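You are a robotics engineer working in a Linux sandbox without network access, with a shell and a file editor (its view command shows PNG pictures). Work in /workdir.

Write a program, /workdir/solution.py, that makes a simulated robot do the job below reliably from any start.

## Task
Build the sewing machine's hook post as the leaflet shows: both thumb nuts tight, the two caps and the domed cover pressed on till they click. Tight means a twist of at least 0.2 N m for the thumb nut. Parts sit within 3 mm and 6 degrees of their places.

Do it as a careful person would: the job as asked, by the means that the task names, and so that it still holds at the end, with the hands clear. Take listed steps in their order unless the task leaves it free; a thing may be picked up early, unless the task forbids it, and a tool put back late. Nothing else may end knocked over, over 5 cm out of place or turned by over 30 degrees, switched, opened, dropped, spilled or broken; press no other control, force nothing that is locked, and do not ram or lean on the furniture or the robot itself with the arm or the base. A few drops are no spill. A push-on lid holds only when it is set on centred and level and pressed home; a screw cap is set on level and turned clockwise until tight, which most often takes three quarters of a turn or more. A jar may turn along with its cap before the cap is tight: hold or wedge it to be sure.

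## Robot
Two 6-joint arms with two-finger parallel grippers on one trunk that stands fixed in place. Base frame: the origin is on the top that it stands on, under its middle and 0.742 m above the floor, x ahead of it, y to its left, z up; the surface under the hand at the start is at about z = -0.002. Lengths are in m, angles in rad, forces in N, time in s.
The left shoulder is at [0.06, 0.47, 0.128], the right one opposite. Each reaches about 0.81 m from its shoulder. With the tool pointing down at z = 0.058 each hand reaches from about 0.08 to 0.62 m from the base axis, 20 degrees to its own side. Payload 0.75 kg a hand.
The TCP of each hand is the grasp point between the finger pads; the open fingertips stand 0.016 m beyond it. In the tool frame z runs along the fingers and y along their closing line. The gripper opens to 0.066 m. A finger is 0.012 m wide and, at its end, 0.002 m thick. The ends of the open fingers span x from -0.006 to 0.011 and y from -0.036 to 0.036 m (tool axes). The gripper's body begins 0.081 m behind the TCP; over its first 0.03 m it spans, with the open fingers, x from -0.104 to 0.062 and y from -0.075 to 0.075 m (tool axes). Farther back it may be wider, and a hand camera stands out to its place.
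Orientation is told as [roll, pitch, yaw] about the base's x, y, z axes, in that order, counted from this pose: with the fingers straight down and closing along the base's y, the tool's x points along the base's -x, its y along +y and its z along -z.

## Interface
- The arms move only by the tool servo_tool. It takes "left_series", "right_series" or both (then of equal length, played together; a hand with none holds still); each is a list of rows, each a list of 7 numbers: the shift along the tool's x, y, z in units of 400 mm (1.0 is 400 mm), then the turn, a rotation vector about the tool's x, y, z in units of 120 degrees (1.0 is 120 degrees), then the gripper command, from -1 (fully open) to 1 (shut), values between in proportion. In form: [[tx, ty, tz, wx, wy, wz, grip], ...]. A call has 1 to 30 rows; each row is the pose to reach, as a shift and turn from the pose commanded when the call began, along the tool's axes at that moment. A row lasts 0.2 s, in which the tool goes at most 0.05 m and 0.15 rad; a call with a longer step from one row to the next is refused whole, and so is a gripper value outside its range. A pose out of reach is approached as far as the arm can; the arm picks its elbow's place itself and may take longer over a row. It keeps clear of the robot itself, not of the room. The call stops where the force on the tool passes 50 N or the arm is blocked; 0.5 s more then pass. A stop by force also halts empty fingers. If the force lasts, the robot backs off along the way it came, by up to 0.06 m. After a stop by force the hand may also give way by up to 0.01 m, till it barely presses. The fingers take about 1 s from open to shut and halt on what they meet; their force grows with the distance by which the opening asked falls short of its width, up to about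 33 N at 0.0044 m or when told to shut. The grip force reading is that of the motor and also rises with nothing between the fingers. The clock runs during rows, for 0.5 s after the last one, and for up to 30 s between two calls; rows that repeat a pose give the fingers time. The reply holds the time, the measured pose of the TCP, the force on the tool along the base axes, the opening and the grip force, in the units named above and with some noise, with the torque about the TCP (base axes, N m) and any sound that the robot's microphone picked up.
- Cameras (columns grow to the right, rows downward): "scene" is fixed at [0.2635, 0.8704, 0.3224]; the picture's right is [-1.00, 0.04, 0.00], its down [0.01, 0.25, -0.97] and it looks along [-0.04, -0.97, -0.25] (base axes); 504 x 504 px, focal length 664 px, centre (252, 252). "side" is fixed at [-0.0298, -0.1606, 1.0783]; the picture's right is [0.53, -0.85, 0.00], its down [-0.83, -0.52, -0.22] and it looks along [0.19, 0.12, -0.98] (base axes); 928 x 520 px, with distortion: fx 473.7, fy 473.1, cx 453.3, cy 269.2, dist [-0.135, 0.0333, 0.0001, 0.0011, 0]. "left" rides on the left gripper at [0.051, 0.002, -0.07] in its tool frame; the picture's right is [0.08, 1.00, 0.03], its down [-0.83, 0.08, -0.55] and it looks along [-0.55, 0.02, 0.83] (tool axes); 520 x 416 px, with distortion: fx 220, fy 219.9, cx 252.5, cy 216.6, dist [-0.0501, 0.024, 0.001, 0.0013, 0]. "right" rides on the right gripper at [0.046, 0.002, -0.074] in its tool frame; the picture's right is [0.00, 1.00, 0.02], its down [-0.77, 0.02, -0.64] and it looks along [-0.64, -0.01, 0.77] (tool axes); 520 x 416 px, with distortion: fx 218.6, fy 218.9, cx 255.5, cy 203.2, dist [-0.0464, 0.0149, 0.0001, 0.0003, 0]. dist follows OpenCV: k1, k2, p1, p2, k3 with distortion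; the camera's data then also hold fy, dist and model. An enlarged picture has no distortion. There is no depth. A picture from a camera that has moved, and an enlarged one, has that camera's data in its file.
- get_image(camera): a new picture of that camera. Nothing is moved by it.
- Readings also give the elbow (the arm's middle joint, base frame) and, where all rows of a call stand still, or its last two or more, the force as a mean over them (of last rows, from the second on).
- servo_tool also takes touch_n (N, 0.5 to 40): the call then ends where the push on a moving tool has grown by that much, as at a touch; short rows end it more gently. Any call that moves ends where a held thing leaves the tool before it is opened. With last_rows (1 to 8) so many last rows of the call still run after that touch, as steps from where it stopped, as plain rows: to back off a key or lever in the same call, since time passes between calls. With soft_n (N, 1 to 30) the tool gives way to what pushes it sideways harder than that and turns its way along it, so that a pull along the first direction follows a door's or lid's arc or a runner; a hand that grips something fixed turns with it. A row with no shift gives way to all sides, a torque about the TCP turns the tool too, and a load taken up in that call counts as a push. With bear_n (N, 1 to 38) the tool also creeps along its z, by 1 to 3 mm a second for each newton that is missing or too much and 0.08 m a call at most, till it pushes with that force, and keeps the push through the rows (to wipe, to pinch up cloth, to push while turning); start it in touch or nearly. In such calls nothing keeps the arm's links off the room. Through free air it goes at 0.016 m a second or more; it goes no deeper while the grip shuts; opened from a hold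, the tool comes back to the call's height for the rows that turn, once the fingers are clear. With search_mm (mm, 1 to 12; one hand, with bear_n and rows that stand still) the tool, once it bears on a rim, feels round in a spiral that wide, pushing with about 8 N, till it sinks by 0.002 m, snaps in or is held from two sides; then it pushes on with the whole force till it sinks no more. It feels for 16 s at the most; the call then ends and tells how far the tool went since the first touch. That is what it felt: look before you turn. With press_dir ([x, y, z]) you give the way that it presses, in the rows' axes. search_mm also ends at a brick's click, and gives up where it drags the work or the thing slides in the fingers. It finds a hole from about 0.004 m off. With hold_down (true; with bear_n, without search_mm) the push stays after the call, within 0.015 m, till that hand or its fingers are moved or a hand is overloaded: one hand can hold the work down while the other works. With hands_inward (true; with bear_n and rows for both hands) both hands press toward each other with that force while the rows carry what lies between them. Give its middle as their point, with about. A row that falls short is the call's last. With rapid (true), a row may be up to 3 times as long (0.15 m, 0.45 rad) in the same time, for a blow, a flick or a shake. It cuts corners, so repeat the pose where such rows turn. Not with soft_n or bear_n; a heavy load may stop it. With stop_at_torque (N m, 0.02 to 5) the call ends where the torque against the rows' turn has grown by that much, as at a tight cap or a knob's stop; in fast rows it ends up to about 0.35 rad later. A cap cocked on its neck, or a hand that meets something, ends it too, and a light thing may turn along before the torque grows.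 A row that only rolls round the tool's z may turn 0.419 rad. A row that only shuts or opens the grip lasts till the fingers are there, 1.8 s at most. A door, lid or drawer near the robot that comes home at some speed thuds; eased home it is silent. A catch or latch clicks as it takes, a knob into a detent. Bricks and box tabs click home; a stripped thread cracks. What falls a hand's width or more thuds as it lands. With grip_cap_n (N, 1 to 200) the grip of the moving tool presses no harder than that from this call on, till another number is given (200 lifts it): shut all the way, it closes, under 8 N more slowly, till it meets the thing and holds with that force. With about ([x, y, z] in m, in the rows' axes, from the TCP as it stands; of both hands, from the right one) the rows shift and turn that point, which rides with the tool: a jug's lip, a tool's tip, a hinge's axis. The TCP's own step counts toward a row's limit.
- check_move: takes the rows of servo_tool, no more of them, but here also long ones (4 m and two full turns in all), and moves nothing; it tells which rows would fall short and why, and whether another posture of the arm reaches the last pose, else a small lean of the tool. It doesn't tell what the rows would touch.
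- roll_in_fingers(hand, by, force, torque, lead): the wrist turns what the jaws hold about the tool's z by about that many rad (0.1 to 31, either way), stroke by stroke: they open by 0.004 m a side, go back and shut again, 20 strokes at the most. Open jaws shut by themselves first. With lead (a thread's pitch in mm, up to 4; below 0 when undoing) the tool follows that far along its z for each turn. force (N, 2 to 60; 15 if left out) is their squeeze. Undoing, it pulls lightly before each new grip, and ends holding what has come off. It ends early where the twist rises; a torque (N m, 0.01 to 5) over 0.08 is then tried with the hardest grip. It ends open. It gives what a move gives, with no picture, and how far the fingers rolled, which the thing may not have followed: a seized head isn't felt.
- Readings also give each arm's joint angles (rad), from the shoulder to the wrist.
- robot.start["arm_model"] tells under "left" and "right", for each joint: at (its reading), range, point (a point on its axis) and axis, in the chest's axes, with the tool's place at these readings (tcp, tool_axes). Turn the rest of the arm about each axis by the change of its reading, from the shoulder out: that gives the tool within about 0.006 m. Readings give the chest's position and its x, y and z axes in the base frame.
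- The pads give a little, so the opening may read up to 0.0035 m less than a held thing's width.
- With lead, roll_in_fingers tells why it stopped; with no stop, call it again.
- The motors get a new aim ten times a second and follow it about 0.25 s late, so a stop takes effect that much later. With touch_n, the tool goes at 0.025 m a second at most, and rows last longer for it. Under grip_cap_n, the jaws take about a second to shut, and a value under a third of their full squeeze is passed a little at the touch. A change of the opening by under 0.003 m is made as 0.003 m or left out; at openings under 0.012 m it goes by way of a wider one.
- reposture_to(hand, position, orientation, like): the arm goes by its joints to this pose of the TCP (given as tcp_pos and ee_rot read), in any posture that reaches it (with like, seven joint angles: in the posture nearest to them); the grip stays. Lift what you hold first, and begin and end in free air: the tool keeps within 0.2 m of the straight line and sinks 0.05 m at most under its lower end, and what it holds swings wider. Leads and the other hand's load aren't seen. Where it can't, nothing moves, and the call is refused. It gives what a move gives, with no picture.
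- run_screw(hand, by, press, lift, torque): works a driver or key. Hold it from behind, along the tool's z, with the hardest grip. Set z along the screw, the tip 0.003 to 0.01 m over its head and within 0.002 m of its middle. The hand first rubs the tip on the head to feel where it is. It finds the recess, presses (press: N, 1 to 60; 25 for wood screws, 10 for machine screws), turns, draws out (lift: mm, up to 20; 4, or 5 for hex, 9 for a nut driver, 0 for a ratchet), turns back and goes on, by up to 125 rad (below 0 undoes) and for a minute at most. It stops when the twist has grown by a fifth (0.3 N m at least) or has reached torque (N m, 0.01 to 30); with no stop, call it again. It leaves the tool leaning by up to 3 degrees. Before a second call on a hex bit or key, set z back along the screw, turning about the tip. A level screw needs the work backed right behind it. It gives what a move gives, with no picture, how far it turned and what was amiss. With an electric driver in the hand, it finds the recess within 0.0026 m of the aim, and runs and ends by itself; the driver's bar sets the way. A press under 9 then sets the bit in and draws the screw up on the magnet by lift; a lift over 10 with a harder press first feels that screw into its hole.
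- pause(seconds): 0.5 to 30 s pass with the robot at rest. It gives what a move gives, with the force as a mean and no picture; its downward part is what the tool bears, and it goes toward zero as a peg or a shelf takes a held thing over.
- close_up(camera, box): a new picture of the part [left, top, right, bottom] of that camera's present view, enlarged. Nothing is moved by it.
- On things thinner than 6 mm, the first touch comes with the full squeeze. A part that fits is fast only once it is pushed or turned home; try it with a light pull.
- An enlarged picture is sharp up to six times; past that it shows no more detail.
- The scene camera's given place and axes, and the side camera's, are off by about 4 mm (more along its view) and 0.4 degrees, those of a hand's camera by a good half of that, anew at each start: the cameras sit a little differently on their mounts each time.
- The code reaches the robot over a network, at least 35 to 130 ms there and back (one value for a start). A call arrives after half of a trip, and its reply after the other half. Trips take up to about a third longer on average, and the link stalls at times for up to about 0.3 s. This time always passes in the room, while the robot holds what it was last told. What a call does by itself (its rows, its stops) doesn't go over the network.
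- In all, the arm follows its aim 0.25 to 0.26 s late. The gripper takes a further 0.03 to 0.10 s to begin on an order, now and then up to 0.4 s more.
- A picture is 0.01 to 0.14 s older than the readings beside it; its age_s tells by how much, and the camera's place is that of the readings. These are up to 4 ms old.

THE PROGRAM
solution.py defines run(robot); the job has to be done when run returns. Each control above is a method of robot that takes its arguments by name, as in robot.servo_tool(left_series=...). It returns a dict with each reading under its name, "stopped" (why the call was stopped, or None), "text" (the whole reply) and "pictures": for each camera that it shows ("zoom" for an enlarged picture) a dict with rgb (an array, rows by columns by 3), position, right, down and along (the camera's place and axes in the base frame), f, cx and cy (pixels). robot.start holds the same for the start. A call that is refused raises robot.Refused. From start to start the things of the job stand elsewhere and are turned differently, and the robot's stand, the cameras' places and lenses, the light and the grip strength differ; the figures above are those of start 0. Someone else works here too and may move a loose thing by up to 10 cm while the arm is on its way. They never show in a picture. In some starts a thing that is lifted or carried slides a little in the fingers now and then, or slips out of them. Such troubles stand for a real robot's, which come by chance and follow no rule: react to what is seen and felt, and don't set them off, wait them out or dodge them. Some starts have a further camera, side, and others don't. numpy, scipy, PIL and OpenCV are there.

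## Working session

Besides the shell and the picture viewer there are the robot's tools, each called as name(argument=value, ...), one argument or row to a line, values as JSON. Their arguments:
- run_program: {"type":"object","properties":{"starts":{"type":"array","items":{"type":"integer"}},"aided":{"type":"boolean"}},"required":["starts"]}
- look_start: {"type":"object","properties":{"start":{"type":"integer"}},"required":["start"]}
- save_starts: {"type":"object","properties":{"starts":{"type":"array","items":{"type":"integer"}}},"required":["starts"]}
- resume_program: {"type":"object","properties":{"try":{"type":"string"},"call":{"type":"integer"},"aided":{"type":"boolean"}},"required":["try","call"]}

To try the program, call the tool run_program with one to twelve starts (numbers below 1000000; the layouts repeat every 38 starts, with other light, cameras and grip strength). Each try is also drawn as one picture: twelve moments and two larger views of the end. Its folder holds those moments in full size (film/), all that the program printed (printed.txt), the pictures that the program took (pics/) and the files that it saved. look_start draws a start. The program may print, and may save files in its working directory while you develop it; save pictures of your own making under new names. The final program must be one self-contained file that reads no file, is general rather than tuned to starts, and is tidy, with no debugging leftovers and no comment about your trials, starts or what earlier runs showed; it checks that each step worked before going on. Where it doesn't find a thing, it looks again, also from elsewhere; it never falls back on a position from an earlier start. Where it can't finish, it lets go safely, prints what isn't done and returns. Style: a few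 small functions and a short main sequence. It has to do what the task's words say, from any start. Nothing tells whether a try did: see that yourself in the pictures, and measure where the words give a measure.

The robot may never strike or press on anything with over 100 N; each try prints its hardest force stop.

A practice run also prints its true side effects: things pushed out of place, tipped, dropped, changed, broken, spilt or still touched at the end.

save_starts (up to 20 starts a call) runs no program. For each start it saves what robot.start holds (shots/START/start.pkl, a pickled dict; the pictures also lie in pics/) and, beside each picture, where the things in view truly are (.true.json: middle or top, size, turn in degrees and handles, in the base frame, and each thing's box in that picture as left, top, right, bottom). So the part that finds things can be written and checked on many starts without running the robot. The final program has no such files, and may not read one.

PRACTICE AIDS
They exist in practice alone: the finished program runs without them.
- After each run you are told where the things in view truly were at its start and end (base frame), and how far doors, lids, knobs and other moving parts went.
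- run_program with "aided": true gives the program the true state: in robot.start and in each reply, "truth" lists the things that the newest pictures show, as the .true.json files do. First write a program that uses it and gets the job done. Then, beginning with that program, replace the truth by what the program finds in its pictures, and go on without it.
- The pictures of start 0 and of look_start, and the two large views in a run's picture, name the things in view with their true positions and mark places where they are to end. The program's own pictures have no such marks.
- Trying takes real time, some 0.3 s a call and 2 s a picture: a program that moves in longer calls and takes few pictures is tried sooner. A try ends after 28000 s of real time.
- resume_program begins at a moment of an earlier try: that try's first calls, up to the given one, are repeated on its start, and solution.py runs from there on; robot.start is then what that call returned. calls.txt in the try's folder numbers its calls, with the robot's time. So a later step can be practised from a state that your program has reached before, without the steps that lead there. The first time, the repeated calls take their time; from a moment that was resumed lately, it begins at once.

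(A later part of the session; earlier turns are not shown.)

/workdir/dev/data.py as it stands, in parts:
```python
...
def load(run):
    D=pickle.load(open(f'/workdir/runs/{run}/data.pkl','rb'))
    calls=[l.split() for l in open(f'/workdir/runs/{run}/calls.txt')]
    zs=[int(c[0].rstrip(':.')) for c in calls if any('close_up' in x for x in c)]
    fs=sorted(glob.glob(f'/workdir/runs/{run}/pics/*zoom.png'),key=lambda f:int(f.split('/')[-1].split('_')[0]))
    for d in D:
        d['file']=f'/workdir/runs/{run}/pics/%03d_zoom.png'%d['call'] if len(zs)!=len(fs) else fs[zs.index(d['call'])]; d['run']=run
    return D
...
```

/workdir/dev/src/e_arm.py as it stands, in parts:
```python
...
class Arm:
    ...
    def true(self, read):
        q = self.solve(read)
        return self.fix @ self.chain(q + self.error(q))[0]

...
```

```bash
cd /workdir; cat dev/src/j_plan.py dev/src/k_work.py
```

```text
# ---------------------------------------------------------------- choosing grasps

LEANS = np.arange(-90, 91, 15) * DEG
PAD, TIP = np.array([[3, 0, 12], [3, 0, 16]]) * MM
PRESS_SPAN, FIRM, TIGHT = 14 * MM, 30, 0.2


@dataclass
class Hold:
    """Where the fingers take a part (mm): across what width, how far down, how deep, and how they are turned."""
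    width: float
    lowest: float
    depth: float = 4
    turn: tuple = (0, 0, 0)

    def grips(self, scale):
        """Hand poses in the part's frame, leaning about the closing line."""
        for lean in LEANS:
            height = self.lowest * scale + self.depth * np.cos(lean) + 5 * abs(np.sin(lean))
            yield (pose(turn=np.array(self.turn) * DEG) @ pose(Z * height * MM, turns(Y, lean) @ DOWN)
                   @ pose(np.array([-3, 0, self.depth - 16]) * MM))


def alike(count, middle=None):
    """The turns that leave a part as it is; with a middle height, it may also be turned over."""
    over = [] if middle is None else [pose(2 * middle * MM * Z, X * np.pi)]
    return np.array([pose(turn=Z * 2 * np.pi * k / count) @ flip for flip in [np.eye(4), *over] for k in range(count)])


HANDLING = {
    "bush": (alike(24), [Hold(23, 20)]),
    "long shaft": (alike(24), [Hold(10, 132, 10)]),
    "short shaft": (alike(24), [Hold(10, 114, 10)]),
    "column": (alike(2), [Hold(42, 92, 12)]),
    "nut": (alike(24), [Hold(27, 16)]),
    "head plate": (alike(1), [Hold(42, 8), Hold(42, 8, turn=(0, 0, 180))]),
    "bearing": (alike(24), [Hold(22, 2)]),
    "hook": (alike(24), [Hold(32, 4, 6)]),
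    "bobbin": (alike(24), [Hold(25, 5)]),
    "bobbin cap": (alike(24), [Hold(27, 2)]),
    "wheel": (alike(24, 0), [Hold(6, 1, turn=(90, 0, 0)), Hold(26, -1.5)]),
    "needle cap": (alike(2), [Hold(36, 3, 5), Hold(26, 3, 5, turn=(0, 0, 90))]),
    "dome": (alike(24), [Hold(41.6, 21, 9)]),
}


@dataclass
class Place:
    """Where a part rests, how far it must rise to come free, and how far it may drop into it."""
    pose: np.ndarray
    rise: float = 25 * MM
    drop: float = 0.0
    gate: float = 0.0
    push: float = 3.0
    host: Thing = None


HOVER = 20 * MM


def effort(bench, arm, thing, place, grips, width):
    """How awkward each grip is at a place, for each way round of the part; infinite where it cannot be done."""
    hands = place.pose @ HANDLING[thing.name][0][:, None] @ grips
    joints = arm.solve(np.array([raised(hands, h) for h in np.linspace(place.drop, place.rise + HOVER, 3)]))
    ease = arm.ease(joints).min(0) - np.maximum(abs(np.diff(joints, axis=0)).max((0, -1)) - 0.6, 0)
    fair, result = (ease > 0) & (hands[..., 2, 2] < 0.1), np.full(ease.shape, np.inf)
    if fair.any():
        hands, joints = hands[fair], joints[:, fair]
        room = gaps(arm, joints, bench.obstacles(None, [thing]), width + 10 * MM).min(0)
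        sight = unit(carry(hands, arm.mount[:3, 3]) - carry(hands, PAD))
        cost = (np.exp(-ease[fair] / 0.15) + 1.5 * (1 + hands[:, 2, 2]) + np.exp(-room[:, 12:] / (4 * MM)).sum(1) / 4
                + np.exp(-clearance(arm, joints[0], [TRUNK]) / (25 * MM)) + 0.5 * np.exp((sight[:, 2] - 1) / 0.04))
        for letdown in bench.letdowns:
            cost += 2 * np.exp(-norm((hands - letdown) * [1, 1, 1, 10], axis=(1, 2)) ** 2)
        result[fair] = np.where(room.min(1) > 0.2 * MM, cost, np.inf)
    return result


def plan(bench, thing, goal):
    """The arm, its pose and the width with which to take a thing, and the place to bring it to next."""
    holds = HANDLING[thing.name][1]
    choices = [(arm, np.array(list(hold.grips(bench.scale))), hold.width * MM * bench.scale)
               for arm in bench.arms for hold in holds]

    def efforts(place):
        return np.array([effort(bench, arm, thing, place, *rest) for arm, *rest in choices])

    first, places = efforts(Place(thing.pose, thing.rise)), [goal]
    table, onward = np.array([efforts(goal).min(1)]), np.zeros(1)
    if (first.min(1) + table).min() > 4:
        places += free_places(bench, thing)
        table = np.array([efforts(place).min(1) for place in places])
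        hops, onward = (table[:, None] + table).min((2, 3)) + 1, np.r_[0, [np.inf] * (len(places) - 1)]
        for _ in range(3):
            onward = np.minimum(onward, (hops + onward).min(1))
    total = first.min(1) + table + onward[:, None, None]
    where, choice, lean = np.unravel_index(total.argmin(), total.shape)
    DBG.log('plan', thing.name, total.min(), 'via', where, choices[choice][0].side, choice, 'lean', LEANS[lean] / DEG)  #D
    if np.isinf(total.min()):
        raise Trouble(f"no hand can take the {thing.name}")
    arm, grips, width = choices[choice]
    return arm, thing.pose @ HANDLING[thing.name][0][first[choice, :, lean].argmin()] @ grips[lean], width, places[where]


def free_places(bench, thing):
    """Places on the bare table where a thing can be put down and taken anew."""
    spots = np.array([(x, y, bench.level + 8 * MM) for x in np.arange(0.1, 0.5, 0.02) for y in np.arange(-0.3, 0.31, 0.02)])
    room = np.min([shape.distance(spots, 0.12) for shape in bench.obstacles(None, [thing])[1:]], axis=0)
    room -= 0.1 * abs(spots[:, 1])
    places = []
    for _ in range(3):
        spot = spots[room.argmax()]
        room[norm(spots - spot, axis=1) < 0.12] = -1
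        places += [Place(pose(spot - 8 * MM * Z, Z * a * DEG)) for a in range(0, 360 // len(HANDLING[thing.name][0]), 30)]
    others = bench.obstacles(None, [thing])[1:]
    return [p for p in places if min(o.distance(carry(p.pose, thing.shape.balls()[:, :3]), 1.0).min() for o in others) > 12 * MM]


def plan_stroke(bench, nut, place):
    """The arm, and its poses, for the longest easy clockwise swing around a nut."""
    grips, options = np.array(list(HANDLING["nut"][1][0].grips(bench.scale))), []
    hands = place.pose @ alike(24)[:, None] @ grips
    for arm in bench.arms:
        costs, joints = effort(bench, arm, nut, Place(place.pose, 10 * MM), grips, 35 * MM), arm.solve(hands)
        for first, count, lean in itertools.product(range(24), range(3, 11), range(len(grips))):
            run = (first - np.arange(count)) % 24, lean
            if abs(np.diff(joints[run], axis=0)).max() < 0.6:
                options.append((costs[run].max() + 25 / count, arm, hands[run]))
    cost, arm, hands = min(options, key=lambda option: option[0])
    DBG.log('stroke', cost, arm.side, len(hands), np.degrees(np.arccos(-hands[0, 2, 2])))  #D
    if np.isinf(cost):
        raise Trouble("no hand can turn the nut")
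    return arm, hands


def plan_press(bench, cap, place, top):
    """The arm, and its pose, with the fingertips on top of a cap."""
    grips = np.array([pose(top * Z, Z * np.pi / 2) @ pose(turn=turns(Y, lean) @ DOWN) @ pose(-TIP) for lean in LEANS[4:9]])
    costs = np.array([effort(bench, arm, cap, Place(place.pose, 10 * MM), grips, PRESS_SPAN) for arm in bench.arms])
    if np.isinf(costs.min()):
        raise Trouble(f"no hand can press the {cap.name}")
    side, way, lean = np.unravel_index(costs.argmin(), costs.shape)
    return bench.arms[side], place.pose @ HANDLING[cap.name][0][way] @ grips[lean]


# ---------------------------------------------------------------- taking and placing

def locate(bench, arm, thing):
    """Measure a loose thing's pose from close by."""
    others = [t.body for t in bench.built + bench.loose if t is not thing]
    view = arm.look(thing.body.corners, 25)
    reach = 14 * MM * view.f / norm(view.eye - thing.middle)
    guesses = [nudge(thing.pose, np.r_[0, 0, 0, Z * a * DEG]) for a in (0, -5, 5)]
    guesses = [thing.pose] + [guess for _, guess in sweep(view, thing.shape, guesses, reach, 4, others, keep=2)]
    match = max((fit_on_table(view, thing.shape, guess, others, 6) for guess in guesses), key=lambda m: m.quality)
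    DBG.log('pre', thing.name, match.quality, gap(match.pose, thing.pose) * 1e3); DBG.pic('pre', view, [thing.shape.moved(match.pose)], others); DBG.keep('pre', view, name=thing.name, pose=match.pose, scale=bench.scale)  #D
    if match.quality < 0.4:
        raise Lost(f"the {thing.name} is not where it was")
    thing.pose = match.pose if thing.name not in ROUND else nudge(thing.pose, np.r_[
        (match.pose - thing.pose)[:3, 3], swing(thing.pose[:3, 2], match.pose[:3, 2])])


def take(bench, arm, thing, grip, width):
    """Pick a thing up, after a last look at where it is."""
    take_turn(bench, arm)
    hold = inv(thing.pose) @ grip
    travel(bench, arm, raised(grip, 45 * MM))
    for height in (45 * MM, 22 * MM):
        arm.settle(raised(thing.pose @ hold, height), 4 * MM)
        locate(bench, arm, thing)
    arm.jaws = min(width + 12 * MM, WIDE)
    arm.settle(raised(thing.pose @ hold, 15 * MM), 2 * MM, PAD)
    arm.settle(thing.pose @ hold, 0.8 * MM, PAD, 1.2 * MM)
    arm.set_jaws(0)
    DBG.log('gripped', arm.opening * 1e3, width * 1e3, gap(arm.hand, thing.pose @ hold) * 1e3)  #D
    if abs(arm.opening + MM - width) > 4 * MM:
        raise Trouble(f"the fingers missed the {thing.name}")
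    arm.load, arm.grasp = thing, inv(arm.hand) @ thing.pose
    arm.grasp[1, 3] = inv(hold)[1, 3]
    arm.slide(raised(arm.hand, thing.rise + 25 * MM), 8 * MM)
    see_load(arm, arm.look(carry(arm.hand @ arm.grasp, thing.shape.corners), 20))


def see_load(arm, view, others=()):
    """Measure how the load sits between the fingers; it may have slid or swung about the pads."""
    shape, pad = arm.load.shape.moved(pose(-PAD) @ arm.grasp), arm.hand @ pose(PAD)
    doubt = spread([1.5, 0.3, 1.5], [0.5, 2, 0.5])
    match = fit([view], shape, pad, doubt, others, blur=10)
    if match.quality < 0.6:
        guesses = [pad @ pose([x * MM, 0, z * MM], Y * a * DEG) for x in (-4, 0, 4) for z in (-4, 0, 4, 8) for a in range(-32, 33, 4)]
        for _, guess in sweep(view, shape, guesses, 8, 4, plane=view.camera[:3, 2]):
            other = fit([view], shape, guess, doubt, others)
            match = other if other.quality > match.quality + 0.08 else match
    DBG.log('load', match.quality, gap(inv(pad) @ match.pose, np.eye(4)) * 1e3); DBG.pic('load', view, [shape.moved(match.pose), *others]); DBG.keep('load', view, name=arm.load.name, hand=arm.hand, grasp=arm.grasp, fix=arm.fix)  #D
    arm.grasp = inv(arm.hand) @ match.pose @ pose(-PAD) @ arm.grasp


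def align(bench, arm, body, host):
    """Correct the hand's pose, and that of its load, by a picture of the work around a body and of the part that bears it."""
    held = [arm.load.shape.moved(arm.hand @ arm.grasp)] if arm.load else []
    view = arm.look(np.concatenate([shape.corners for shape in [body, *held]]), 45)
    work = sum((t.body for t in bench.built[1:]), bench.built[0].body)
    pivot = pose([*body.corners.mean(0)[:2], body.corners[:, 2].min()])
    match = fit([view], work.moved(inv(pivot)), arm.fix @ pivot, spread([1, 1, 0.3], [0.02, 0.02, 0.15]), held or [body], blur=10)
    DBG.log('align', match.quality, gap(match.pose, arm.fix @ pivot) * 1e3)  #D
    if match.quality > 0.4:
        arm.fix = pivot @ inv(match.pose) @ arm.fix
        view.camera = arm.hand @ arm.mount
    if host is not bench.built[0]:
        rest = [t.body for t in bench.built if t is not host] + (held or [body])
        match = fit([view], host.shape, host.pose, spread([0.3, 0.3, 0.01], [0.01, 0.01, 0.3]), rest)
        DBG.log('host', host.name, match.quality, gap(match.pose, host.pose) * 1e3)  #D
        host.pose = match.pose if match.quality > 0.5 else host.pose
    if held:
        see_load(arm, view, [work])
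    return view, work


def sink(arm, tip, target, push, clicks, guided=np.inf):
    """Lower a frame that rides with the hand, circling a little, until something clicks or it bears.

    It bears with the given force only once it is within the guided height of the target.
    """
    phases, wrist = np.arange(1, 9) / 8, pose(-arm.links[2] * Z)
    circle = np.c_[np.cos(8 * phases), np.sin(8 * phases), 0 * phases] * np.sin(np.pi * phases)[:, None]
    free, level, wound, idle = arm.lag, (arm.hand @ tip)[2, 3], 0.0, np.clip(arm.force[2], 0, 8)
    for _ in range(60):
        now = arm.hand @ tip
        left = now[2, 3] - target[2, 3]
        DBG.log('  sink', gap(target, now) * 1e3, arm.force, arm.reply[arm.side + '_ft_torque'], arm.lag * 1e3)  #D
        if wound and arm.force[2] > idle + (push if left < guided else 5) or left < -4 * MM or arm.clicks > clicks:
            break
        more = max(now[2, 3] - level - 3 * MM, 0) - wound
        wound += more
        step = 0.6 * gap(arm.trimmed(raised(target, left) @ inv(tip), tip[:3, 3]) @ tip, now) + more * arm.give(tip[:3, 3])
        step[2] = -3 * MM - min(wound / 3, 4 * MM)
        level += step[2]
        if not arm.send([nudge(now, step * share) @ inv(tip) @ wrist @ pose(turn=0.008 * (wound > 0) * turn) @ inv(wrist)
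                         for share, turn in zip(phases, circle)]):
            break
    if wound:
        arm.send([arm.hand] * 6, lag=free)
        DBG.log('  relaxed', gap(target, arm.hand @ tip) * 1e3, arm.force)  #D


def put(bench, arm, place):
    """Bring the load over its place, let it down into it and let go."""
    thing, host, clicks = arm.load, place.host or bench.built[0], arm.clicks
    ways = effort(bench, arm, thing, replace(place, drop=place.drop + 6 * MM), inv(arm.grasp)[None], arm.opening)
    if np.isinf(ways.min()):
        raise Trouble(f"the {thing.name} sits badly in the fingers")
    seat = inv(host.pose) @ place.pose @ HANDLING[thing.name][0][ways.argmin()]
    body = thing.shape.moved(host.pose @ seat)

    def hover(height, slack, aside=np.eye(4)):
        arm.settle(raised(aside @ host.pose @ seat @ inv(arm.grasp), height), slack, arm.grasp[:3, 3])

    travel(bench, arm, raised(host.pose @ seat @ inv(arm.grasp), place.rise + HOVER))
    align(bench, arm, body, host)
    hover(place.rise + 10 * MM, 2 * MM)
    for attempt in range(7):
        hover(place.gate + 8 * MM, 2 * MM)
        align(bench, arm, body, host)
        aside = pose(turns(Z, 2.4 * attempt) @ X * 1.2 * MM * (attempt > 1))
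        hover(place.gate + 3 * MM, 0.6 * MM, aside)
        sink(arm, arm.grasp, aside @ host.pose @ seat, min(place.push + 4 * attempt, FIRM), clicks, place.gate - 2.5 * MM)
        align(bench, arm, body, host)
        DBG.log('left', (arm.hand @ arm.grasp - place.pose)[2, 3] * 1e3)  #D
        if (arm.hand @ arm.grasp - place.pose)[2, 3] < place.drop + 1.8 * MM:
            return let_go(arm)
        DBG.shot('stuck', place.pose[:3, 3])  #D
    raise Trouble(f"the {thing.name} does not go in")


def let_go(arm):
    """Open the fingers a little and lift the hand off."""
    if arm.load:
        arm.load.pose, arm.load = arm.hand @ arm.grasp, None
    arm.set_jaws(arm.opening + 11 * MM)
    arm.slide(raised(arm.hand, 40 * MM), 8 * MM)
    arm.set_jaws(WIDE)


def offset(bench, arm, thing, place):
    """How far a part that was put in its place stands above it."""
    view, work = align(bench, arm, thing.body, place.host)
    guesses = [raised(thing.pose, (place.pose - thing.pose)[2, 3] * share) for share in (0, 1)]
    match = max((fit([view], thing.shape.moved(pose(turn=g[:3, :3])), pose(g[:3, 3]), spread([0.3, 0.3, 3], 1.5), [work], 10)
                 for g in guesses), key=lambda m: m.quality)
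    seen = match.pose @ pose(turn=thing.pose[:3, :3])
    DBG.log('CHECK', thing.name, match.quality, gap(seen, place.pose)[:3] * 1e3, swing(seen[:3, 2], place.pose[:3, 2]) / DEG); DBG.pic('check', view, [thing.shape.moved(seen), work])  #D
    if match.quality < 0.35:
        raise Lost(f"the {thing.name} is not in its place")
    thing.pose = seen
    return (seen - place.pose)[2, 3]


# ---------------------------------------------------------------- pressing and turning

def press(bench, thing, place):
    """Press a cap home with the fingertips."""
    top = thing.shape.corners[:, 2].max()
    arm, hand = plan_press(bench, thing, place, top)
    take_turn(bench, arm)
    travel(bench, arm, raised(hand, 30 * MM))
    align(bench, arm, thing.body, place.host)
    arm.set_jaws(PRESS_SPAN * bench.scale)
    arm.settle(raised(hand, 8 * MM), MM, TIP)
    clicks = arm.clicks
    sink(arm, pose(TIP), hand @ pose(TIP), FIRM + 8, clicks)
    DBG.log('pressed', arm.clicks - clicks)  #D
    arm.slide(raised(arm.hand, 30 * MM), 8 * MM)
    arm.set_jaws(WIDE)
    return arm


def tighten(bench, nut, place):
    """Screw a nut down stroke by stroke until it resists with more than the twist that is asked for."""
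    arm, hands = plan_stroke(bench, nut, place)
    take_turn(bench, arm)
    arm.set_jaws(45 * MM)
    travel(bench, arm, raised(hands[0], 30 * MM))
    twists = []
    for stroke in range(60):
        if stroke % 5 == 0:
            height = np.clip(offset(bench, arm, nut, place), 0, 8 * MM)
        arm.settle(raised(hands[0], height), 2 * MM, PAD)
        free, firm = arm.lag, 0
        arm.set_jaws(0)
        for hand in hands[1:]:
            moved = arm.send([raised(hand, height - 2 * MM)], lag=free, stop_at_torque=2 * TIGHT)
            twists.append(-arm.torque @ arm.hand[:3, 2])
            firm += not moved or twists[-1] > np.median(twists[:20]) + 1.4 * TIGHT
            if firm > 1:
                break
        DBG.log('twist', stroke, (np.array(twists[1 - len(hands):]) * 100).astype(int), arm.opening * 1e3)  #D
        arm.send([arm.hand] * 2, lag=free)
        arm.set_jaws(45 * MM)
        if firm > 1 and offset(bench, arm, nut, place) < 2 * MM:
            let_go(arm)
            return arm
        arm.send(raised(hands[::-1], height + 2 * MM), lag=free)
    raise Trouble("the nut does not get tight")
```

```bash
cd /workdir; cat dev/m_main.py dev/src/dbg.py dev/build.py dev/off.py dev/ed.py dev/lg; cat dev/m_x.py; ls dev runs | head -120
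```

```text
# ---------------------------------------------------------------- the job

@dataclass
class Step:
    """A step of the leaflet: a part, what bears it, and its place, guided length and free fall (mm, on the plate)."""
    name: str
    host: str
    x: float
    z: float
    gate: float
    drop: float = 0.0
    rise: float = 0.0


STEPS = [Step("bush", "plate", 19, 11, 18, 2), Step("bush", "plate", -19, 11, 18, 2),
         Step("long shaft", "bush", 19, 14, 24), Step("short shaft", "bush", -19, 14, 24),
         Step("column", "plate", 0, 29, 20, rise=140),
         Step("nut", "plate", 82, 35.5, 14, 5.5), Step("nut", "plate", -82, 35.5, 14, 5.5),
         Step("head plate", "column", 0, 138, 30.5), Step("bearing", "head plate", 19, 154, 14.5, 3.5),
         Step("hook", "bearing", 19, 161.5, 7), Step("bobbin", "hook", 19, 172.5, 16, 3.5),
         Step("bobbin cap", "hook", 19, 183.5, 5, 1.5), Step("wheel", "head plate", -22, 170, 11, 1),
         Step("needle cap", "head plate", -22, 170.4, 13, 1.5), Step("dome", "head plate", 19, 154, 38.5, 2)]
CLICKING = ["bobbin cap", "needle cap", "dome"]


def place_of(bench, step):
    size = MM * bench.scale
    nominal = bench.origin @ pose([step.x * size, 0, step.z * size], Y * np.pi / 2 * (step.name == "wheel"))
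    host = min((t for t in bench.built if t.name == step.host), key=lambda t: norm((t.pose - nominal)[:2, 3]))
    return Place(host.pose @ inv(host.seat) @ nominal, max(step.gate, step.rise) * size, step.drop * size,
                 step.gate * size, FIRM if step.name in CLICKING else 8, host), nominal


def install(bench, step):
    """Fetch a part, set it in its place, make it fast and check it."""
    goal, nominal = place_of(bench, step)
    thing = min((t for t in bench.loose if t.name == step.name), key=lambda t: norm((t.pose - nominal)[:3, 3]))
    clicks, place = sum(arm.clicks for arm in bench.arms), None
    for _ in range(5):
        arm, grip, width, place = plan(bench, thing, goal)
        bench.letdowns.append(grip)
        take(bench, arm, thing, grip, width)
        put(bench, arm, place)
        thing.rise = place.rise
        bench.letdowns.pop()
        if place is goal:
            break
    if step.name == "nut":
        arm = tighten(bench, thing, goal)
    for _ in range(2):
        if step.name in CLICKING and sum(arm.clicks for arm in bench.arms) == clicks:
            arm = press(bench, thing, goal)
    if step.name in CLICKING and sum(arm.clicks for arm in bench.arms) == clicks:
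        raise Trouble(f"the {step.name} does not click")
    if offset(bench, arm, thing, goal) > 2.5 * MM:
        raise Trouble(f"the {step.name} is not seated")
    thing.pose, thing.seat = place_of(bench, step)[0].pose, nominal
    bench.loose.remove(thing)
    bench.built.append(thing)


def free_hands(bench):
    """Put down whatever a hand still holds."""
    for arm in bench.arms:
        if arm.load:
            places = free_places(bench, arm.load)
            put(bench, arm, min(places, key=lambda p: effort(bench, arm, arm.load, p, inv(arm.grasp)[None], arm.opening).min()))
        elif arm.jaws < WIDE:
            let_go(arm)


def persist(bench, step):
    """Work at a step until it is done, looking for the parts anew when one has gone astray."""
    for attempt in range(3):
        try:
            return install(bench, step)
        except Trouble as trouble:
            print(f"{trouble}; trying again")
            DBG.log('TROUBLE', trouble, traceback.format_exc().split('\n')[-6:-3]); DBG.shot('trouble', bench.origin[:3, 3], 2)  #D
            free_hands(bench)
            if isinstance(trouble, Lost):
                survey(bench, [t.name for t in bench.loose], [step.name])
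    raise Trouble(f"the {step.name} could not be fitted")


def run(robot):
    robot = DBG.wrap(robot)  #D
    steps = list(STEPS)
    try:
        if RESUME:  #D
            bench, first = load_state(robot, RESUME); steps = steps[first:]  #D
        else:  #D
            bench = Bench(robot)
            calibrate(bench)
            survey(bench, [step.name for step in STEPS] + ["shaft block", "wheel block"])
        while steps:
            save_state(bench, len(STEPS) - len(steps))  #D
            persist(bench, steps[0])
            steps.pop(0)
        take_turn(bench, None)
    except Trouble as trouble:
        print(f"{trouble}; not done:", ", ".join(step.name for step in steps))
    except Exception:  #D
        print(traceback.format_exc()[-500:]); DBG.log(traceback.format_exc())  #D
    DBG.dump()  #D
class _Debug:
    def __init__(s): s.t0=time.time(); s.n=0; s.seen={}; s.calls=0; s.data=[]; s.moves=[]; s.truth=None; s.sim=0; s.verbose=False
    def wrap(s,robot):
        np.set_printoptions(precision=2,suppress=True,linewidth=200)
        class W:
            start=robot.start; Refused=robot.Refused
            def __getattr__(w,name):
                def f(**k):
                    s.calls+=1; o=getattr(robot,name)(**k)
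                    s.truth=o.get('truth') or s.truth; s.seen.update({(t['name'],tuple(t['centre'])):t for t in o.get('truth') or []}); s.sim=o.get('time_s',s.sim); return o
                return f
        s.truth=robot.start.get('truth'); s.robot=W(); s.f=open('log.txt','w'); return s.robot
    def log(s,*a):
        print('[%d %.0fs %.0fr]'%(s.calls,s.sim,time.time()-s.t0),*[('%.4g'%x if isinstance(x,float) else x) for x in a],file=s.f,flush=True)
    def call(s,arm,n,opt):
        o=arm.reply; s.moves.append(dict(call=s.calls,side=arm.side,n=n,aim=arm.solve(arm.aim),q=arm.solve(arm.read),F=arm.force,T=o[arm.side+'_ft_torque'],fn=[f.name for f in traceback.extract_stack()][-5:-1])); extra=[l for l in o['text'].split('\n') if not l.startswith(('time_s','left_','right_','chest','left joints','right joints'))]
        if extra or s.verbose: s.log('   ',arm.side[0],n,opt or '',(arm.hand[:3,3]*1e3).round(1),'F',arm.force,'T',o[arm.side+'_ft_torque'],'w',arm.opening*1e3,o[arm.side+'_grip_force'],*extra)
    def pic(s,tag,view,shapes=(),others=()):
        cv2.imwrite('v%04d_%s.jpg'%(s.calls,tag.replace(' ','_')),overlay(view,list(shapes),others),[1,90])
    def keep(s,tag,view,**k):
        s.data.append(dict(tag=tag,call=s.calls,f=view.f,cx=view.centre[0]+.5,cy=view.centre[1]+.5,camera=view.camera,screens=[x.moved(view.camera).solids for x in view.screens],**k))
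    def pano(s,bench,view,i,names,hunches):
        s.n+=1; cv2.imwrite('pano%d.png'%s.n,view.rgb[...,::-1]); s.keep('pano',view,i=s.n); s.log('pano',s.n,'missing',len(names),names if len(names)<5 else '')
        if not names and s.truth:
            T=[(TRUE_NAMES.get(t['name']),np.array(t['centre'])) for t in s.seen.values()]
            s.log('SURVEY',i,[(t.name,round(d*1e3)) for t in bench.loose for d in [min([norm(c-t.middle) for n,c in T if n==t.name],default=0)] if d>.012])
    def dump(s):
        if s.truth:
            s.seen={}
            for cam in s.robot.start['pictures']:
                if cam in('scene','side'): s.robot.get_image(camera=cam)
            pickle.dump(list(s.seen.values()),open('end.pkl','wb'))
        s.log('END'); pickle.dump(s.data,open('data.pkl','wb')); pickle.dump(s.moves,open('moves.pkl','wb'))
    def shot(s,tag,P,k=6,cams=('scene','side')):
        for cam in cams:
            p=s.robot.start['pictures'].get(cam)
            if p is None: continue
            d=np.array(P)-p['position']; x,y=d@p['right']/(d@p['along']),d@p['down']/(d@p['along']); r=x*x+y*y
            if 'dist' in p: m=1+p['dist'][0]*r+p['dist'][1]*r*r; x*=m; y*=m
            H,W=p['rgb'].shape[:2]; u=np.clip(x*p['f']+p['cx'],W/2/k,W-W/2/k); v=np.clip(y*p['f']+p['cy'],H/2/k,H-H/2/k)
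            z=s.robot.close_up(camera=cam,box=[int(u-W/2/k),int(v-H/2/k),int(u+W/2/k),int(v+H/2/k)])['pictures']['zoom']
            im=z['rgb'][...,::-1]; c=max(0,(im.shape[1]-520)//2)
            cv2.imwrite('v%04d_%s_%s.jpg'%(s.calls,tag.replace(' ','_'),cam),(255*(im[:,c:c+520]/255.)**.7).astype(np.uint8),[1,90])
DBG=_Debug()
TRUE_NAMES={'flanged bush':'bush','short feed shaft':'short shaft','long hook shaft':'long shaft','post column':'column','head plate':'head plate','ball bearing':'bearing','rotary hook':'hook','green bobbin':'bobbin','feed wheel':'wheel','thumb nut':'nut','bobbin cap':'bobbin cap','needle plate cap':'needle cap','domed cover':'dome','shaft block':'shaft block','slotted block':'wheel block'}
def from_truth(bench,truth):
    T={}
    for t in truth:
        n=TRUE_NAMES.get(t['name'])
        if n and 'block' not in n:
            sh=bench.shape(n); c=sh.corners; R=turns(Z,t['yaw']*DEG)@(turns(Y,np.pi/2) if n in('dome','wheel') else np.eye(3))
            bench.loose.append(Thing(n,sh,pose(t['centre']-R@(c.min(0)+c.max(0))/2,R))); T[n]=bench.loose[-1].pose
    a,b=T['long shaft'][:3,3],T['short shaft'][:3,3]
    bench.loose.append(Thing('shaft block',bench.shape('shaft block'),pose([*((a+b)/2)[:2],bench.level],Z*np.arctan2(*(a-b)[1::-1]))))
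    bench.loose.append(Thing('wheel block',bench.shape('wheel block'),pose([*T['wheel'][:2,3],bench.level],T['wheel'][:3,:3]@turns(Y,-np.pi/2))))
    bench.unseen=[]
    c=[t for t in truth if t['name']=='post column'][0]; DBG.log('true scale',c['size'][0]/.194,'level',c['foot_top_z'][0])
def save_state(bench,k):
    th=lambda L:[(t.name,t.pose,t.seat,t.rise) for t in L]; DBG.log('STEP',k)
    pickle.dump(dict(k=k,calls=DBG.calls,scale=bench.scale,origin=bench.origin,built=th(bench.built),loose=th(bench.loose),leaflet=bench.leaflet and bench.leaflet.solids,
        arms=[{n:getattr(a,n) for n in('errors','mount','seen_mount','given_mount','shoulder','links','limits')}|dict(lens=dict(a.lens,rgb=a.lens['rgb'][...,:0])) for a in bench.arms]),open('state_%02d_%d.pkl'%(k,DBG.calls),'wb'))
def load_state(robot,f):
    S=pickle.load(open(f,'rb')); bench=object.__new__(Bench); bench.arms=[]
    for side,d in zip(('left','right'),S['arms']):
        a=object.__new__(Arm); a.__dict__.update(d,robot=robot,side=side,clicks=0,fix=np.eye(4),jaws=WIDE,load=None,grasp=None); a.note(robot.start); a.aim=a.read; bench.arms.append(a)
    bench.__dict__.update(random=np.random.default_rng(0),scale=S['scale'],origin=S['origin'],leaflet=S['leaflet'] and Shape(np.zeros((0,4,3)),S['leaflet']),unseen=[],sightings=[],letdowns=[])
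    bench.built,bench.loose=([Thing(n,bench.shape(n),*p) for n,*p in S[k]] for k in('built','loose')); DBG.calls=S['calls']
    return bench,S['k']
RESUME=None
import sys,glob,re
# usage: build.py main.py [final]
fs=sorted(f for f in glob.glob('/workdir/dev/src/[a-y]_*.py'))
final=sys.argv[2:]==['final']
src=''.join(open(f).read() for f in fs[:1]+([] if final else ['/workdir/dev/src/dbg.py'])+fs[1:]+[sys.argv[1]])
if final: src=re.sub(r'\n{4,}','\n\n\n',''.join(l for l in src.splitlines(True) if not l.rstrip().endswith('#D')))
if sys.argv[2:] and not final: f=glob.glob('/workdir/runs/%s/state_%02d_*.pkl'%(sys.argv[2],int(sys.argv[3])))[0]; print(f); src=src.replace('RESUME=None','RESUME=%r'%f)
compile(src,'solution.py','exec'); open('/workdir/solution.py','w').write(src); print(len(src.splitlines()),'lines')
"""offline: exec this; bench=state(run,k)"""
import glob,sys
for f in ['a_head','dbg']+[p.split('/')[-1][:-3] for p in sorted(glob.glob('/workdir/dev/src/[b-y]_*.py'))]: exec(compile(open(f'/workdir/dev/src/{f}.py').read(),f,'exec'))
exec(open('/workdir/dev/data.py').read()); sys.path.insert(0,'/workdir/dev')
from montage import montage
np.set_printoptions(precision=2,suppress=True,linewidth=200); DBG.f=sys.stdout; DBG.pic=lambda *a,**k:0
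class Fake:
    def __init__(s,n): s.start=pickle.load(open(f'/workdir/shots/{n%38}/start.pkl','rb'))
def state(run,k): return load_state(Fake(int(run.split('start')[1])),glob.glob(f'/workdir/runs/{run}/state_{k:02d}_*.pkl')[0])[0]
def sub(f,a,b,n=1):
    f=f if '/' in f else '/workdir/dev/src/'+f+'.py'
    s=open(f).read(); assert s.count(a)==n,(f,a,s.count(a)); open(f,'w').write(s.replace(a,b))
def fun(f,name,new):
    """replace a top-level def/class (or an indented def when name starts with spaces) by new text"""
    import re
    f=f if '/' in f else '/workdir/dev/src/'+f+'.py'
    s=open(f).read(); ind=name[:len(name)-len(name.lstrip())]
    m=re.search(r'^%s(def|class) %s\b.*?\n(?=\n+%s\S|\n*\Z)'%(ind,name.strip(),' {0,%d}'%len(ind)),s,re.S|re.M); assert m,name
    open(f,'w').write(s[:m.start()]+new.strip('\n')+'\n'+s[m.end():])
#!/bin/bash
# lg RUN from to [grep]
awk -v a=$2 -v b=$3 '{n=substr($1,2)+0; if(n>=a&&n<=b)print}' /workdir/runs/$1/log.txt | grep -E "${4:-.}" | sed -E 's/^\[([0-9]+) [0-9]+s [0-9]+r\]/\1/; s/(\.[0-9])[0-9]([] ])/\1\2/g; s/\[ +/[/g' | tr -s ' ' | cut -c1-${W:-200}
def run(robot):
    robot=DBG.wrap(robot)
    try:
        bench,first=load_state(robot,RESUME); arm=bench.arms[0]
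        arm.slide(raised(arm.hand,.03)); arm.slide(raised(arm.hand,-.02))
        def raw(rows,**k):
            o=robot.servo_tool(left_series=[[*map(float,np.array(r)/ROW_UNITS),-1.] for r in rows],**k); old=arm.read; arm.note(o); return gap(arm.read,old)*1e3
        z=np.zeros(6); e=np.r_[1e-4,0,0,0,0,0]
        for tag,f in dict(zero=lambda i:raw([z]),zero5=lambda i:raw([z]*5),tiny=lambda i:raw([e*(-1)**i]),tiny5=lambda i:raw([e*(-1)**i]*5),
                          back=lambda i:raw([e,z]),touch=lambda i:raw([e*(-1)**i],touch_n=40),soft=lambda i:raw([e*(-1)**i],soft_n=30),
                          rot=lambda i:raw([np.r_[0,0,0,1e-4,0,0]*(-1)**i]),micro=lambda i:raw([e*1e-2*(-1)**i]),rapid=lambda i:raw([e*(-1)**i],rapid=True)).items():
            D=np.array([f(i) for i in range(12)]); DBG.log(tag,'step',np.sqrt((D**2).mean(0)),'pos',D.cumsum(0).std(0))
    except Exception: DBG.log(traceback.format_exc())
    DBG.dump()
dev:
build.py
data.py
dims.py
ed.py
lg
lib0.py
m_build.py
m_collect.py
m_fric.py
m_main.py
m_nut.py
m_survey.py
m_x.py
montage.py
mv.py
off.py
parts_m.py
plot.py
src
stitch.py
t_base.py
t_cal.py
t_cal2.py
t_cal3.py
t_det.py
t_det2.py
t_dims.py
t_fing.py
t_grip.py
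t_top.py
truth.py

runs:
003_start0
004_start2
004_start4
004_start6
004_start8
005_start6
006_start6
007_start6
008_start4
008_start6
009_start10
009_start18
009_start36
010_start18
010_start36
011_start18
012_start18
012_start36
012_start4
013_start18
014_start18
015_start18
016_start18
017_start18
018_start18
019_start0
019_start27
020_start1
020_start11
020_start15
020_start2
020_start27
020_start3
020_start5
020_start7
021_start11
021_start18
021_start2
022_start11
022_start18
022_start2
023_start11
```

```bash
cd /workdir; python3 dev/build.py dev/m_main.py; dev/lg 022_start2 660 1414 'twist|stroke|CHECK nut|stopped|STEP'; echo; dev/lg 022_start18 500 800 'twist|stroke|CHECK nut|stopped|STEP'
```

```text
1578 lines
694 stroke 3.782 right 8 30
700 CHECK nut 0.5613 [0.1 0.4 6.4] [0.5 0.3 -0. ]
713 twist 0 [11 0 0 -3 -11 -7 -5] 24.8
725 twist 1 [0 -2 -7 -7 -9 -8 -9] 25.2
736 twist 2 [0 -7 -3 -4 -13 -9 -10] 24.8
747 twist 3 [6 -9 -9 -6 -5 -8 -5] 25.2
759 twist 4 [2 -5 -3 -6 -8 -12 -4] 24.8
763 CHECK nut 0.6566 [0.1 0.3 5.0] [0.8 0.4 -0. ]
772 twist 5 [0 -4 -7 -6 -7 -6 -9] 25.2
784 twist 6 [0 -7 -6 -4 -6 -10 -10] 24.8
795 twist 7 [-3 -6 -8 -6 -7 -15 -14] 24.8
806 twist 8 [-3 -7 -2 -8 -8 -9 -14] 25.2
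819 twist 9 [3 -4 -7 -3 -6 -11 -8] 24.8
823 CHECK nut 0.6301 [0.1 0.3 3.6] [0.9 0.4 -0. ]
831 twist 10 [2 -5 -11 -11 -9 -10 -10] 24.8
842 twist 11 [-4 -5 -6 -10 -10 -15 -15] 25.5
854 twist 12 [-2 -6 -3 -7 -12 -12 -9] 24.8
867 twist 13 [3 3 -3 -11 -7 -9 -7] 24.8
879 twist 14 [-8 -6 -2 -5 -9 -8 -10] 24.8
883 CHECK nut 0.6295 [0.1 0.4 2.0] [0.9 0.5 -0. ]
893 twist 15 [7 -3 -10 -5 -8 -15 -10] 25.5
904 twist 16 [1 -7 0 -5 -5 -14 -4] 24.8
917 twist 17 [0 -4 -6 -10 -7 -1 7] 24.8
925 twist 18 [-7 -1 7 18 22 4 24] 25.2
928 CHECK nut 0.6572 [0.3 0.6 1.1] [0.7 -0.3 0. ]
932 CHECK nut 0.5981 [0.2 0.7 0.9 ] [0.4 -0.2 0. ]
932 STEP 6
1086 stroke 4.192 left 7 15
1089 CHECK nut 0.5723 [0.6 -0.6 4.7] [-0.4 -0.4 0. ]
1098 twist 0 [-3 -3 -5 0 -3 -1] 24.8
1110 twist 1 [-8 -4 -2 -1 5 5] 24.8
1123 twist 2 [-5 -4 -1 -4 -5 2] 24.8
1134 twist 3 [-2 -2 -6 -7 -2 0] 24.8
1145 twist 4 [-8 -5 -3 -6 -1 6] 24.8
1149 CHECK nut 0.5897 [0.5 -0.5 3.9] [-0.4 -0.5 0. ]
1156 twist 5 [-2 -5 -5 -2 -2 0] 24.8
1167 twist 6 [-2 -4 -3 -4 -3 6] 24.8
1177 twist 7 [-5 -4 -5 -6 4 3] 24.8
1189 twist 8 [-5 -5 -2 -2 0 -1] 24.8
1199 twist 9 [-4 -6 -2 -3 -6 1] 24.8
1203 CHECK nut 0.5942 [0.4 -0.5 2.9] [-0.4 -0.3 0. ]
1214 twist 10 [-6 -4 -3 -4 1 1] 24.8
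1225 twist 11 [-3 -5 -1 0 -1 6] 24.8
1237 twist 12 [-3 -6 -6 -1 1 2] 24.8
1247 twist 13 [-7 -5 -4 -3 -3 -2] 24.8
1259 twist 14 [-5 1 -5 -2 3 10] 24.8
1263 CHECK nut 0.5972 [0.4 -0.5 1.7 ] [-0.4 -0.4 0. ]
1270 twist 15 [-3 -5 -2 -8 -3 6] 24.8
1282 twist 16 [-6 -5 -1 -7 4 0] 24.8
1293 twist 17 [-1 -3 -4 -1 3 1] 24.8
1303 twist 18 [-6 -1 -5 -5 -2 2] 24.8
1317 twist 19 [4 -1 0 -4 -4 1] 24.8
1321 CHECK nut 0.5843 [0.4 -0.5 0.5 ] [-0.3 -0.4 0. ]
1329 twist 20 [-1 0 -2 -2 5 2] 24.8
1341 twist 21 [0 22 17 9 23 16] 24.8
1351 twist 22 [13 6 18 8 26 14] 24.8
1361 l 2 {'stop_at_torque': 0.4} [368.4 188.3 67.3] F [-0.7 1.1 -1. ] T [-0.01, -0.17, 0.0] w 0 15.2 stopped in row 2 (left hand): the held thing left the tool; the commanded pose is now the measured 
1361 twist 23 [21 1 21 15 2 -1] 0
1372 twist 24 [16 1 15 6 23 11] 24.8
1376 CHECK nut 0.565 [0.2 -0.3 0.2 ] [-0.9 -0.6 0. ]
1382 l 2 {'stop_at_torque': 0.4} [367.7 189.2 69.1] F [-0.4 0.4 -0.4] T [0.01, -0.05, 0.0] w 0 22.1 stopped in row 2 (left hand): the held thing left the tool; the commanded pose is now the measured o
1383 twist 25 [13 0 11 23 0 8] 0
1397 twist 26 [20 5 18 6 24 12] 24.8
1407 twist 27 [23 -3 20 0 33 26] 24.1
1410 CHECK nut 0.5918 [-0.4 0.0 0.6] [-0.4 0.5 0. ]
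1414 CHECK nut 0.567 [-0.5 -0.4 0.2] [-0.6 0.1 0. ]
1414 STEP 7

526 STEP 5
564 stroke 4.114 right 7 15
570 CHECK nut 0.5261 [-0.5 0.2 5.9] [0.0 0.9 -0. ]
579 twist 0 [3 3 -5 -5 -5 -8] 25.5
589 twist 1 [1 0 -8 -7 -10 -1] 25.5
600 twist 2 [-5 -9 -3 -8 -6 -9] 25.5
610 twist 3 [-1 -6 -5 -1 -4 -6] 25.5
622 twist 4 [-3 -10 1 -2 -5 -8] 25.5
626 CHECK nut 0.5764 [-0.5 -0.3 4.5] [0.8 1.3 -0. ]
634 twist 5 [-4 -8 -10 -8 0 -5] 25.5
644 twist 6 [1 -2 -4 -5 -6 -3] 25.5
655 twist 7 [-8 -11 -2 -6 -1 1] 25.5
665 twist 8 [-1 -4 -6 -5 -6 0] 25.5
676 twist 9 [-4 -3 -5 -6 -5 4] 25.5
680 CHECK nut 0.5902 [-0.2 -0.5 3.6] [0.7 1.0 -0. ]
688 twist 10 [-1 -6 -7 -2 -5 -2] 25.5
698 twist 11 [1 -5 -4 -8 -9 -7] 25.5
710 twist 12 [-9 -7 -9 -7 -6 -3] 25.5
720 twist 13 [4 -7 -8 -8 -8 -7] 25.5
731 twist 14 [-5 -7 -6 -8 -2 -3] 25.5
735 CHECK nut 0.575 [-0.2 -0.5 2.3] [0.8 1.1 -0. ]
742 twist 15 [5 -6 -6 -5 -5 -6] 25.5
753 twist 16 [-12 -6 -6 -7 -8 -9] 25.5
763 twist 17 [-5 -10 -9 -6 -8 -5] 25.5
773 twist 18 [-7 -7 -13 -5 -6 -11] 25.5
783 twist 19 [-5 -7 -4 9 29 20] 26
787 CHECK nut 0.5977 [-0.1 -0.6 1.4] [0.4 1.0 -0. ]
792 twist 20 [9 29 20 38 20 30] 25.5
795 CHECK nut 0.6002 [-0.1 -0.5 1.2] [0.7 0.4 -0. ]
799 CHECK nut 0.5758 [-0.3 0.1 1.2] [0.7 0.3 -0. ]
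799 STEP 6
```

View /workdir/start0/pics/000_scene.png

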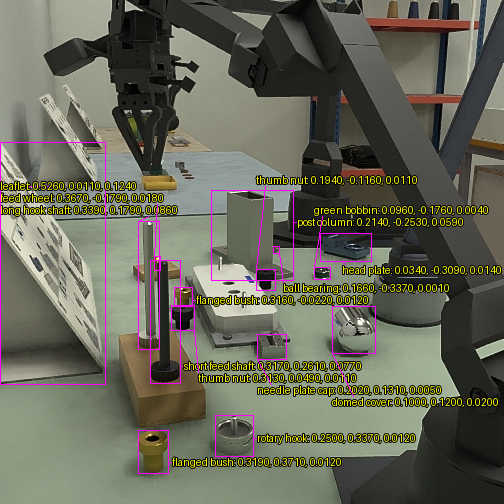

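```bash
cd /workdir; W=520 dev/lg 022_start11 160 260 'plan|reach|stopped|TROU|pre' | head -12; echo; W=520 dev/lg 022_start18 799 900 'plan|reach|stopped|TROU|pre' | head -10
```

```text
160 plan bush 1.043 via 0 left 0 lean 0
163 pre bush 0.7775 [2.0 -1.6 1.4 0.7 -4.3 -9.0]
164 l 9 [85. 328.2 73.2] F [0. 0. 3.7] T [0.14, 0.05, 0.0] w 65.3 0.1 left hand out of reach, approached as far as the arm can: row 5 (row 5: the arm would meet the robot's body; short by 0.005 m and 0.0 rad)
164 TROUBLE the hand was stopped short [' arm.settle(raised(thing.pose @ hold, height), 4 * MM)', ' ~~~~~~~~~~^^^^^^^^^^^^^^^^^^^^^^^^^^^^^^^^^^^^^^^^^^^', ' File "solution.py", line 687, in settle']
166 plan bush 1.134 via 0 left 0 lean -15
167 l 17 [83.5 333.9 70. ] F [-1. 2.7 -1.4] T [-0.17, -0.09, -0.0] w 65.3 0.1 left hand out of reach, approached as far as the arm can: row 1 (row 1: the arm would meet the robot's body; short by 0.003 m and 0.0 rad)
170 pre bush 0.8069 [-0.0 -0.0 -0.1 3.5 -5.3 8.7]
171 l 9 [86.2 328.4 76.9] F [-0.8 -0.3 3.1] T [0.19, 0.04, 0.0] w 65.3 0.2 left hand out of reach, approached as far as the arm can: row 5 (row 5: the arm would meet the robot's body; short by 0.004 m and 0.0 rad)
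171 TROUBLE the hand was stopped short [' arm.settle(raised(thing.pose @ hold, height), 4 * MM)', ' ~~~~~~~~~~^^^^^^^^^^^^^^^^^^^^^^^^^^^^^^^^^^^^^^^^^^^', ' File "solution.py", line 687, in settle']
173 plan bush 1.335 via 0 left 0 lean -15
174 l 16 [86.6 328.5 76.9] F [0.3 -0.3 2.7] T [0.12, 0.0, 0.0] w 65.3 0 left hand out of reach, approached as far as the arm can: row 1 (row 1: the arm would meet the robot's body; short by 0.002 m and 0.122 rad)
175 l 16 [86.6 328.5 76.9] F [-2. 0.1 3.1] T [0.1, 0.01, 0.0] w 65.3 0 left hand out of reach, approached as far as the arm can: row 1 (row 1: the arm would meet the robot's body; short by 0.001 m and 0.122 rad)

799 plan nut 1.309 via 0 left 0 lean -15
804 l 3 [25.1 330.1 73. ] F [3. -8.6 6.1] T [0.36, -0.02, -0.1] w 65.7 0.8 left hand out of reach, approached as far as the arm can: row 1 (row 1: the arm would meet the robot's body; short by 0.005 m and 0.052 rad)
805 l 3 [25. 330.2 73. ] F [2.1 -8.3 5.3] T [0.39, -0.02, -0.2] w 65.7 0.2 left hand out of reach, approached as far as the arm can: row 1 (row 1: the arm would meet the robot's body; short by 0.012 m and 0.052 rad)
806 l 3 [25. 330.3 72.9] F [3.5 -7.6 5.1] T [0.4, -0.02, -0.2] w 65.7 0.3 left hand out of reach, approached as far as the arm can: row 1 (row 1: the arm would meet the robot's body; short by 0.011 m and 0.052 rad)
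806 TROUBLE the arm was stopped on its way [' travel(bench, arm, raised(grip, 45 * MM))', ' ~~~~~~^^^^^^^^^^^^^^^^^^^^^^^^^^^^^^^^^^^', ' File "solution.py", line 834, in travel']
808 plan nut 1.375 via 0 left 0 lean 15
809 l 16 [24.9 330.3 72.9] F [3. -8.9 5. ] T [0.39, -0.02, -0.1] w 65.5 0.5 left hand out of reach, approached as far as the arm can: row 1 (row 1: the arm would meet the robot's body; short by 0.003 m and 0.122 rad)
810 l 16 [24.9 330.3 72.9] F [2.3 -7.8 4.8] T [0.38, -0.01, -0.1] w 65.5 0.2 left hand out of reach, approached as far as the arm can: row 1 (row 1: the arm would meet the robot's body; short by 0.004 m and 0.122 rad)
811 l 16 [24.9 330.3 72.9] F [2.9 -8. 5.8] T [0.38, -0.02, -0.2] w 65.5 0.1 left hand out of reach, approached as far as the arm can: row 1 (row 1: the arm would meet the robot's body; short by 0.004 m and 0.122 rad)
811 TROUBLE the arm was stopped on its way [' travel(bench, arm, raised(grip, 45 * MM))', ' ~~~~~~^^^^^^^^^^^^^^^^^^^^^^^^^^^^^^^^^^^', ' File "solution.py", line 834, in travel']
```

```bash
cd /workdir; cat dev/truth.py; cat > /tmp/a.py <<'E'
import sys; sys.path.insert(0,'/workdir/dev')
import json,glob,numpy as np,pickle
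np.set_printoptions(precision=3,suppress=True,linewidth=200)
rows=[]
for n in range(38):
    T={}
    for f in glob.glob(f'/workdir/shots/{n}/pics/*.true.json'):
        d=json.load(open(f)); d=d['things'] if isinstance(d,dict) and 'things' in d else d
        for t in d: T[(t['name'],tuple(t['centre']))]=t
    for (nm,c),t in T.items():
        c=np.array(c); r=[np.hypot(c[0]-.06,c[1]-s*.47) for s in(1,-1)]
        rows.append((min(r),n,nm,c,max(r),np.hypot(*c[:2])))
rows.sort(key=lambda r:r[0])
for r in rows[:25]: print('%.3f'%r[0],r[1],r[2],r[3],'%.2f'%r[4])
print(np.histogram([r[0] for r in rows],np.arange(.1,.62,.03)))
rows.sort(key=lambda r:r[5])
for r in rows[:8]: print('%.3f'%r[5],r[1],r[2],r[3])
C=np.array([r[3] for r in rows if r[2] not in('leaflet',)]); print(C.min(0),C.max(0))
E
python3 /tmp/a.py
```

```text
import json,pickle,numpy as np
def truth(s):
    seen={}
    for cam in ['side','scene','left','right']:
        for t in json.load(open(f'/workdir/shots/{s}/pics/000_{cam}.true.json'))['things']:
            seen[(t['name'],tuple(t['centre']))]=t
    return list(seen.values())
0.132 32 rotary hook [-0.019  0.364  0.006] 0.84
0.133 8 flanged bush [0.103 0.344 0.012] 0.82
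0.137 18 thumb nut [0.024 0.338 0.006] 0.81
0.141 15 flanged bush [0.157 0.368 0.006] 0.84
0.142 11 flanged bush [0.085 0.33  0.012] 0.80
0.147 21 needle plate cap [0.003 0.335 0.003] 0.81
0.150 3 thumb nut [0.18  0.38  0.002] 0.86
0.150 3 ball bearing [ 0.157 -0.355 -0.006] 0.83
0.153 19 head plate [ 0.196 -0.399  0.015] 0.88
0.154 20 needle plate cap [ 0.192 -0.391  0.001] 0.87
0.155 29 green bobbin [ 0.202 -0.409 -0.004] 0.89
0.160 26 feed wheel [ 0.201 -0.395  0.017] 0.88
0.161 20 head plate [ 0.13  -0.325  0.008] 0.80
0.161 1 domed cover [0.19  0.375 0.016] 0.85
0.161 26 slotted block [ 0.203 -0.396  0.005] 0.88
0.163 0 head plate [ 0.034 -0.309  0.014] 0.78
0.164 27 green bobbin [ 0.109 -0.314  0.001] 0.79
0.164 22 thumb nut [0.185 0.364 0.011] 0.84
0.165 35 flanged bush [0.179 0.355 0.009] 0.83
0.166 35 ball bearing [ 0.059 -0.304 -0.001] 0.77
0.167 23 ball bearing [ 0.222 -0.511 -0.004] 0.99
0.170 0 ball bearing [ 0.166 -0.337  0.001] 0.81
0.170 33 green bobbin [ 0.217 -0.404 -0.004] 0.89
0.171 36 head plate [ 0.156 -0.328  0.004] 0.80
0.174 32 ball bearing [ 0.212 -0.555 -0.004] 1.04
(array([ 0, 12, 24, 28, 31, 33, 49, 53, 51, 54, 68, 63, 50, 30, 23, 20, 11]), array([0.1 , 0.13, 0.16, 0.19, 0.22, 0.25, 0.28, 0.31, 0.34, 0.37, 0.4 , 0.43, 0.46, 0.49, 0.52, 0.55, 0.58, 0.61]))
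0.081 4 green bobbin [0.037 0.072 0.   ]
0.089 36 green bobbin [ 0.089 -0.009 -0.005]
0.094 23 bobbin cap [ 0.09  -0.028 -0.003]
0.102 17 green bobbin [ 0.101  0.016 -0.004]
0.106 6 needle plate cap [-0.047 -0.095 -0.001]
0.110 5 bobbin cap [ 0.094 -0.057  0.004]
0.113 6 domed cover [ 0.113 -0.008  0.013]
0.122 13 flanged bush [0.092 0.08  0.008]
[-0.052 -0.56  -0.007] [0.675 0.582 0.087]
```

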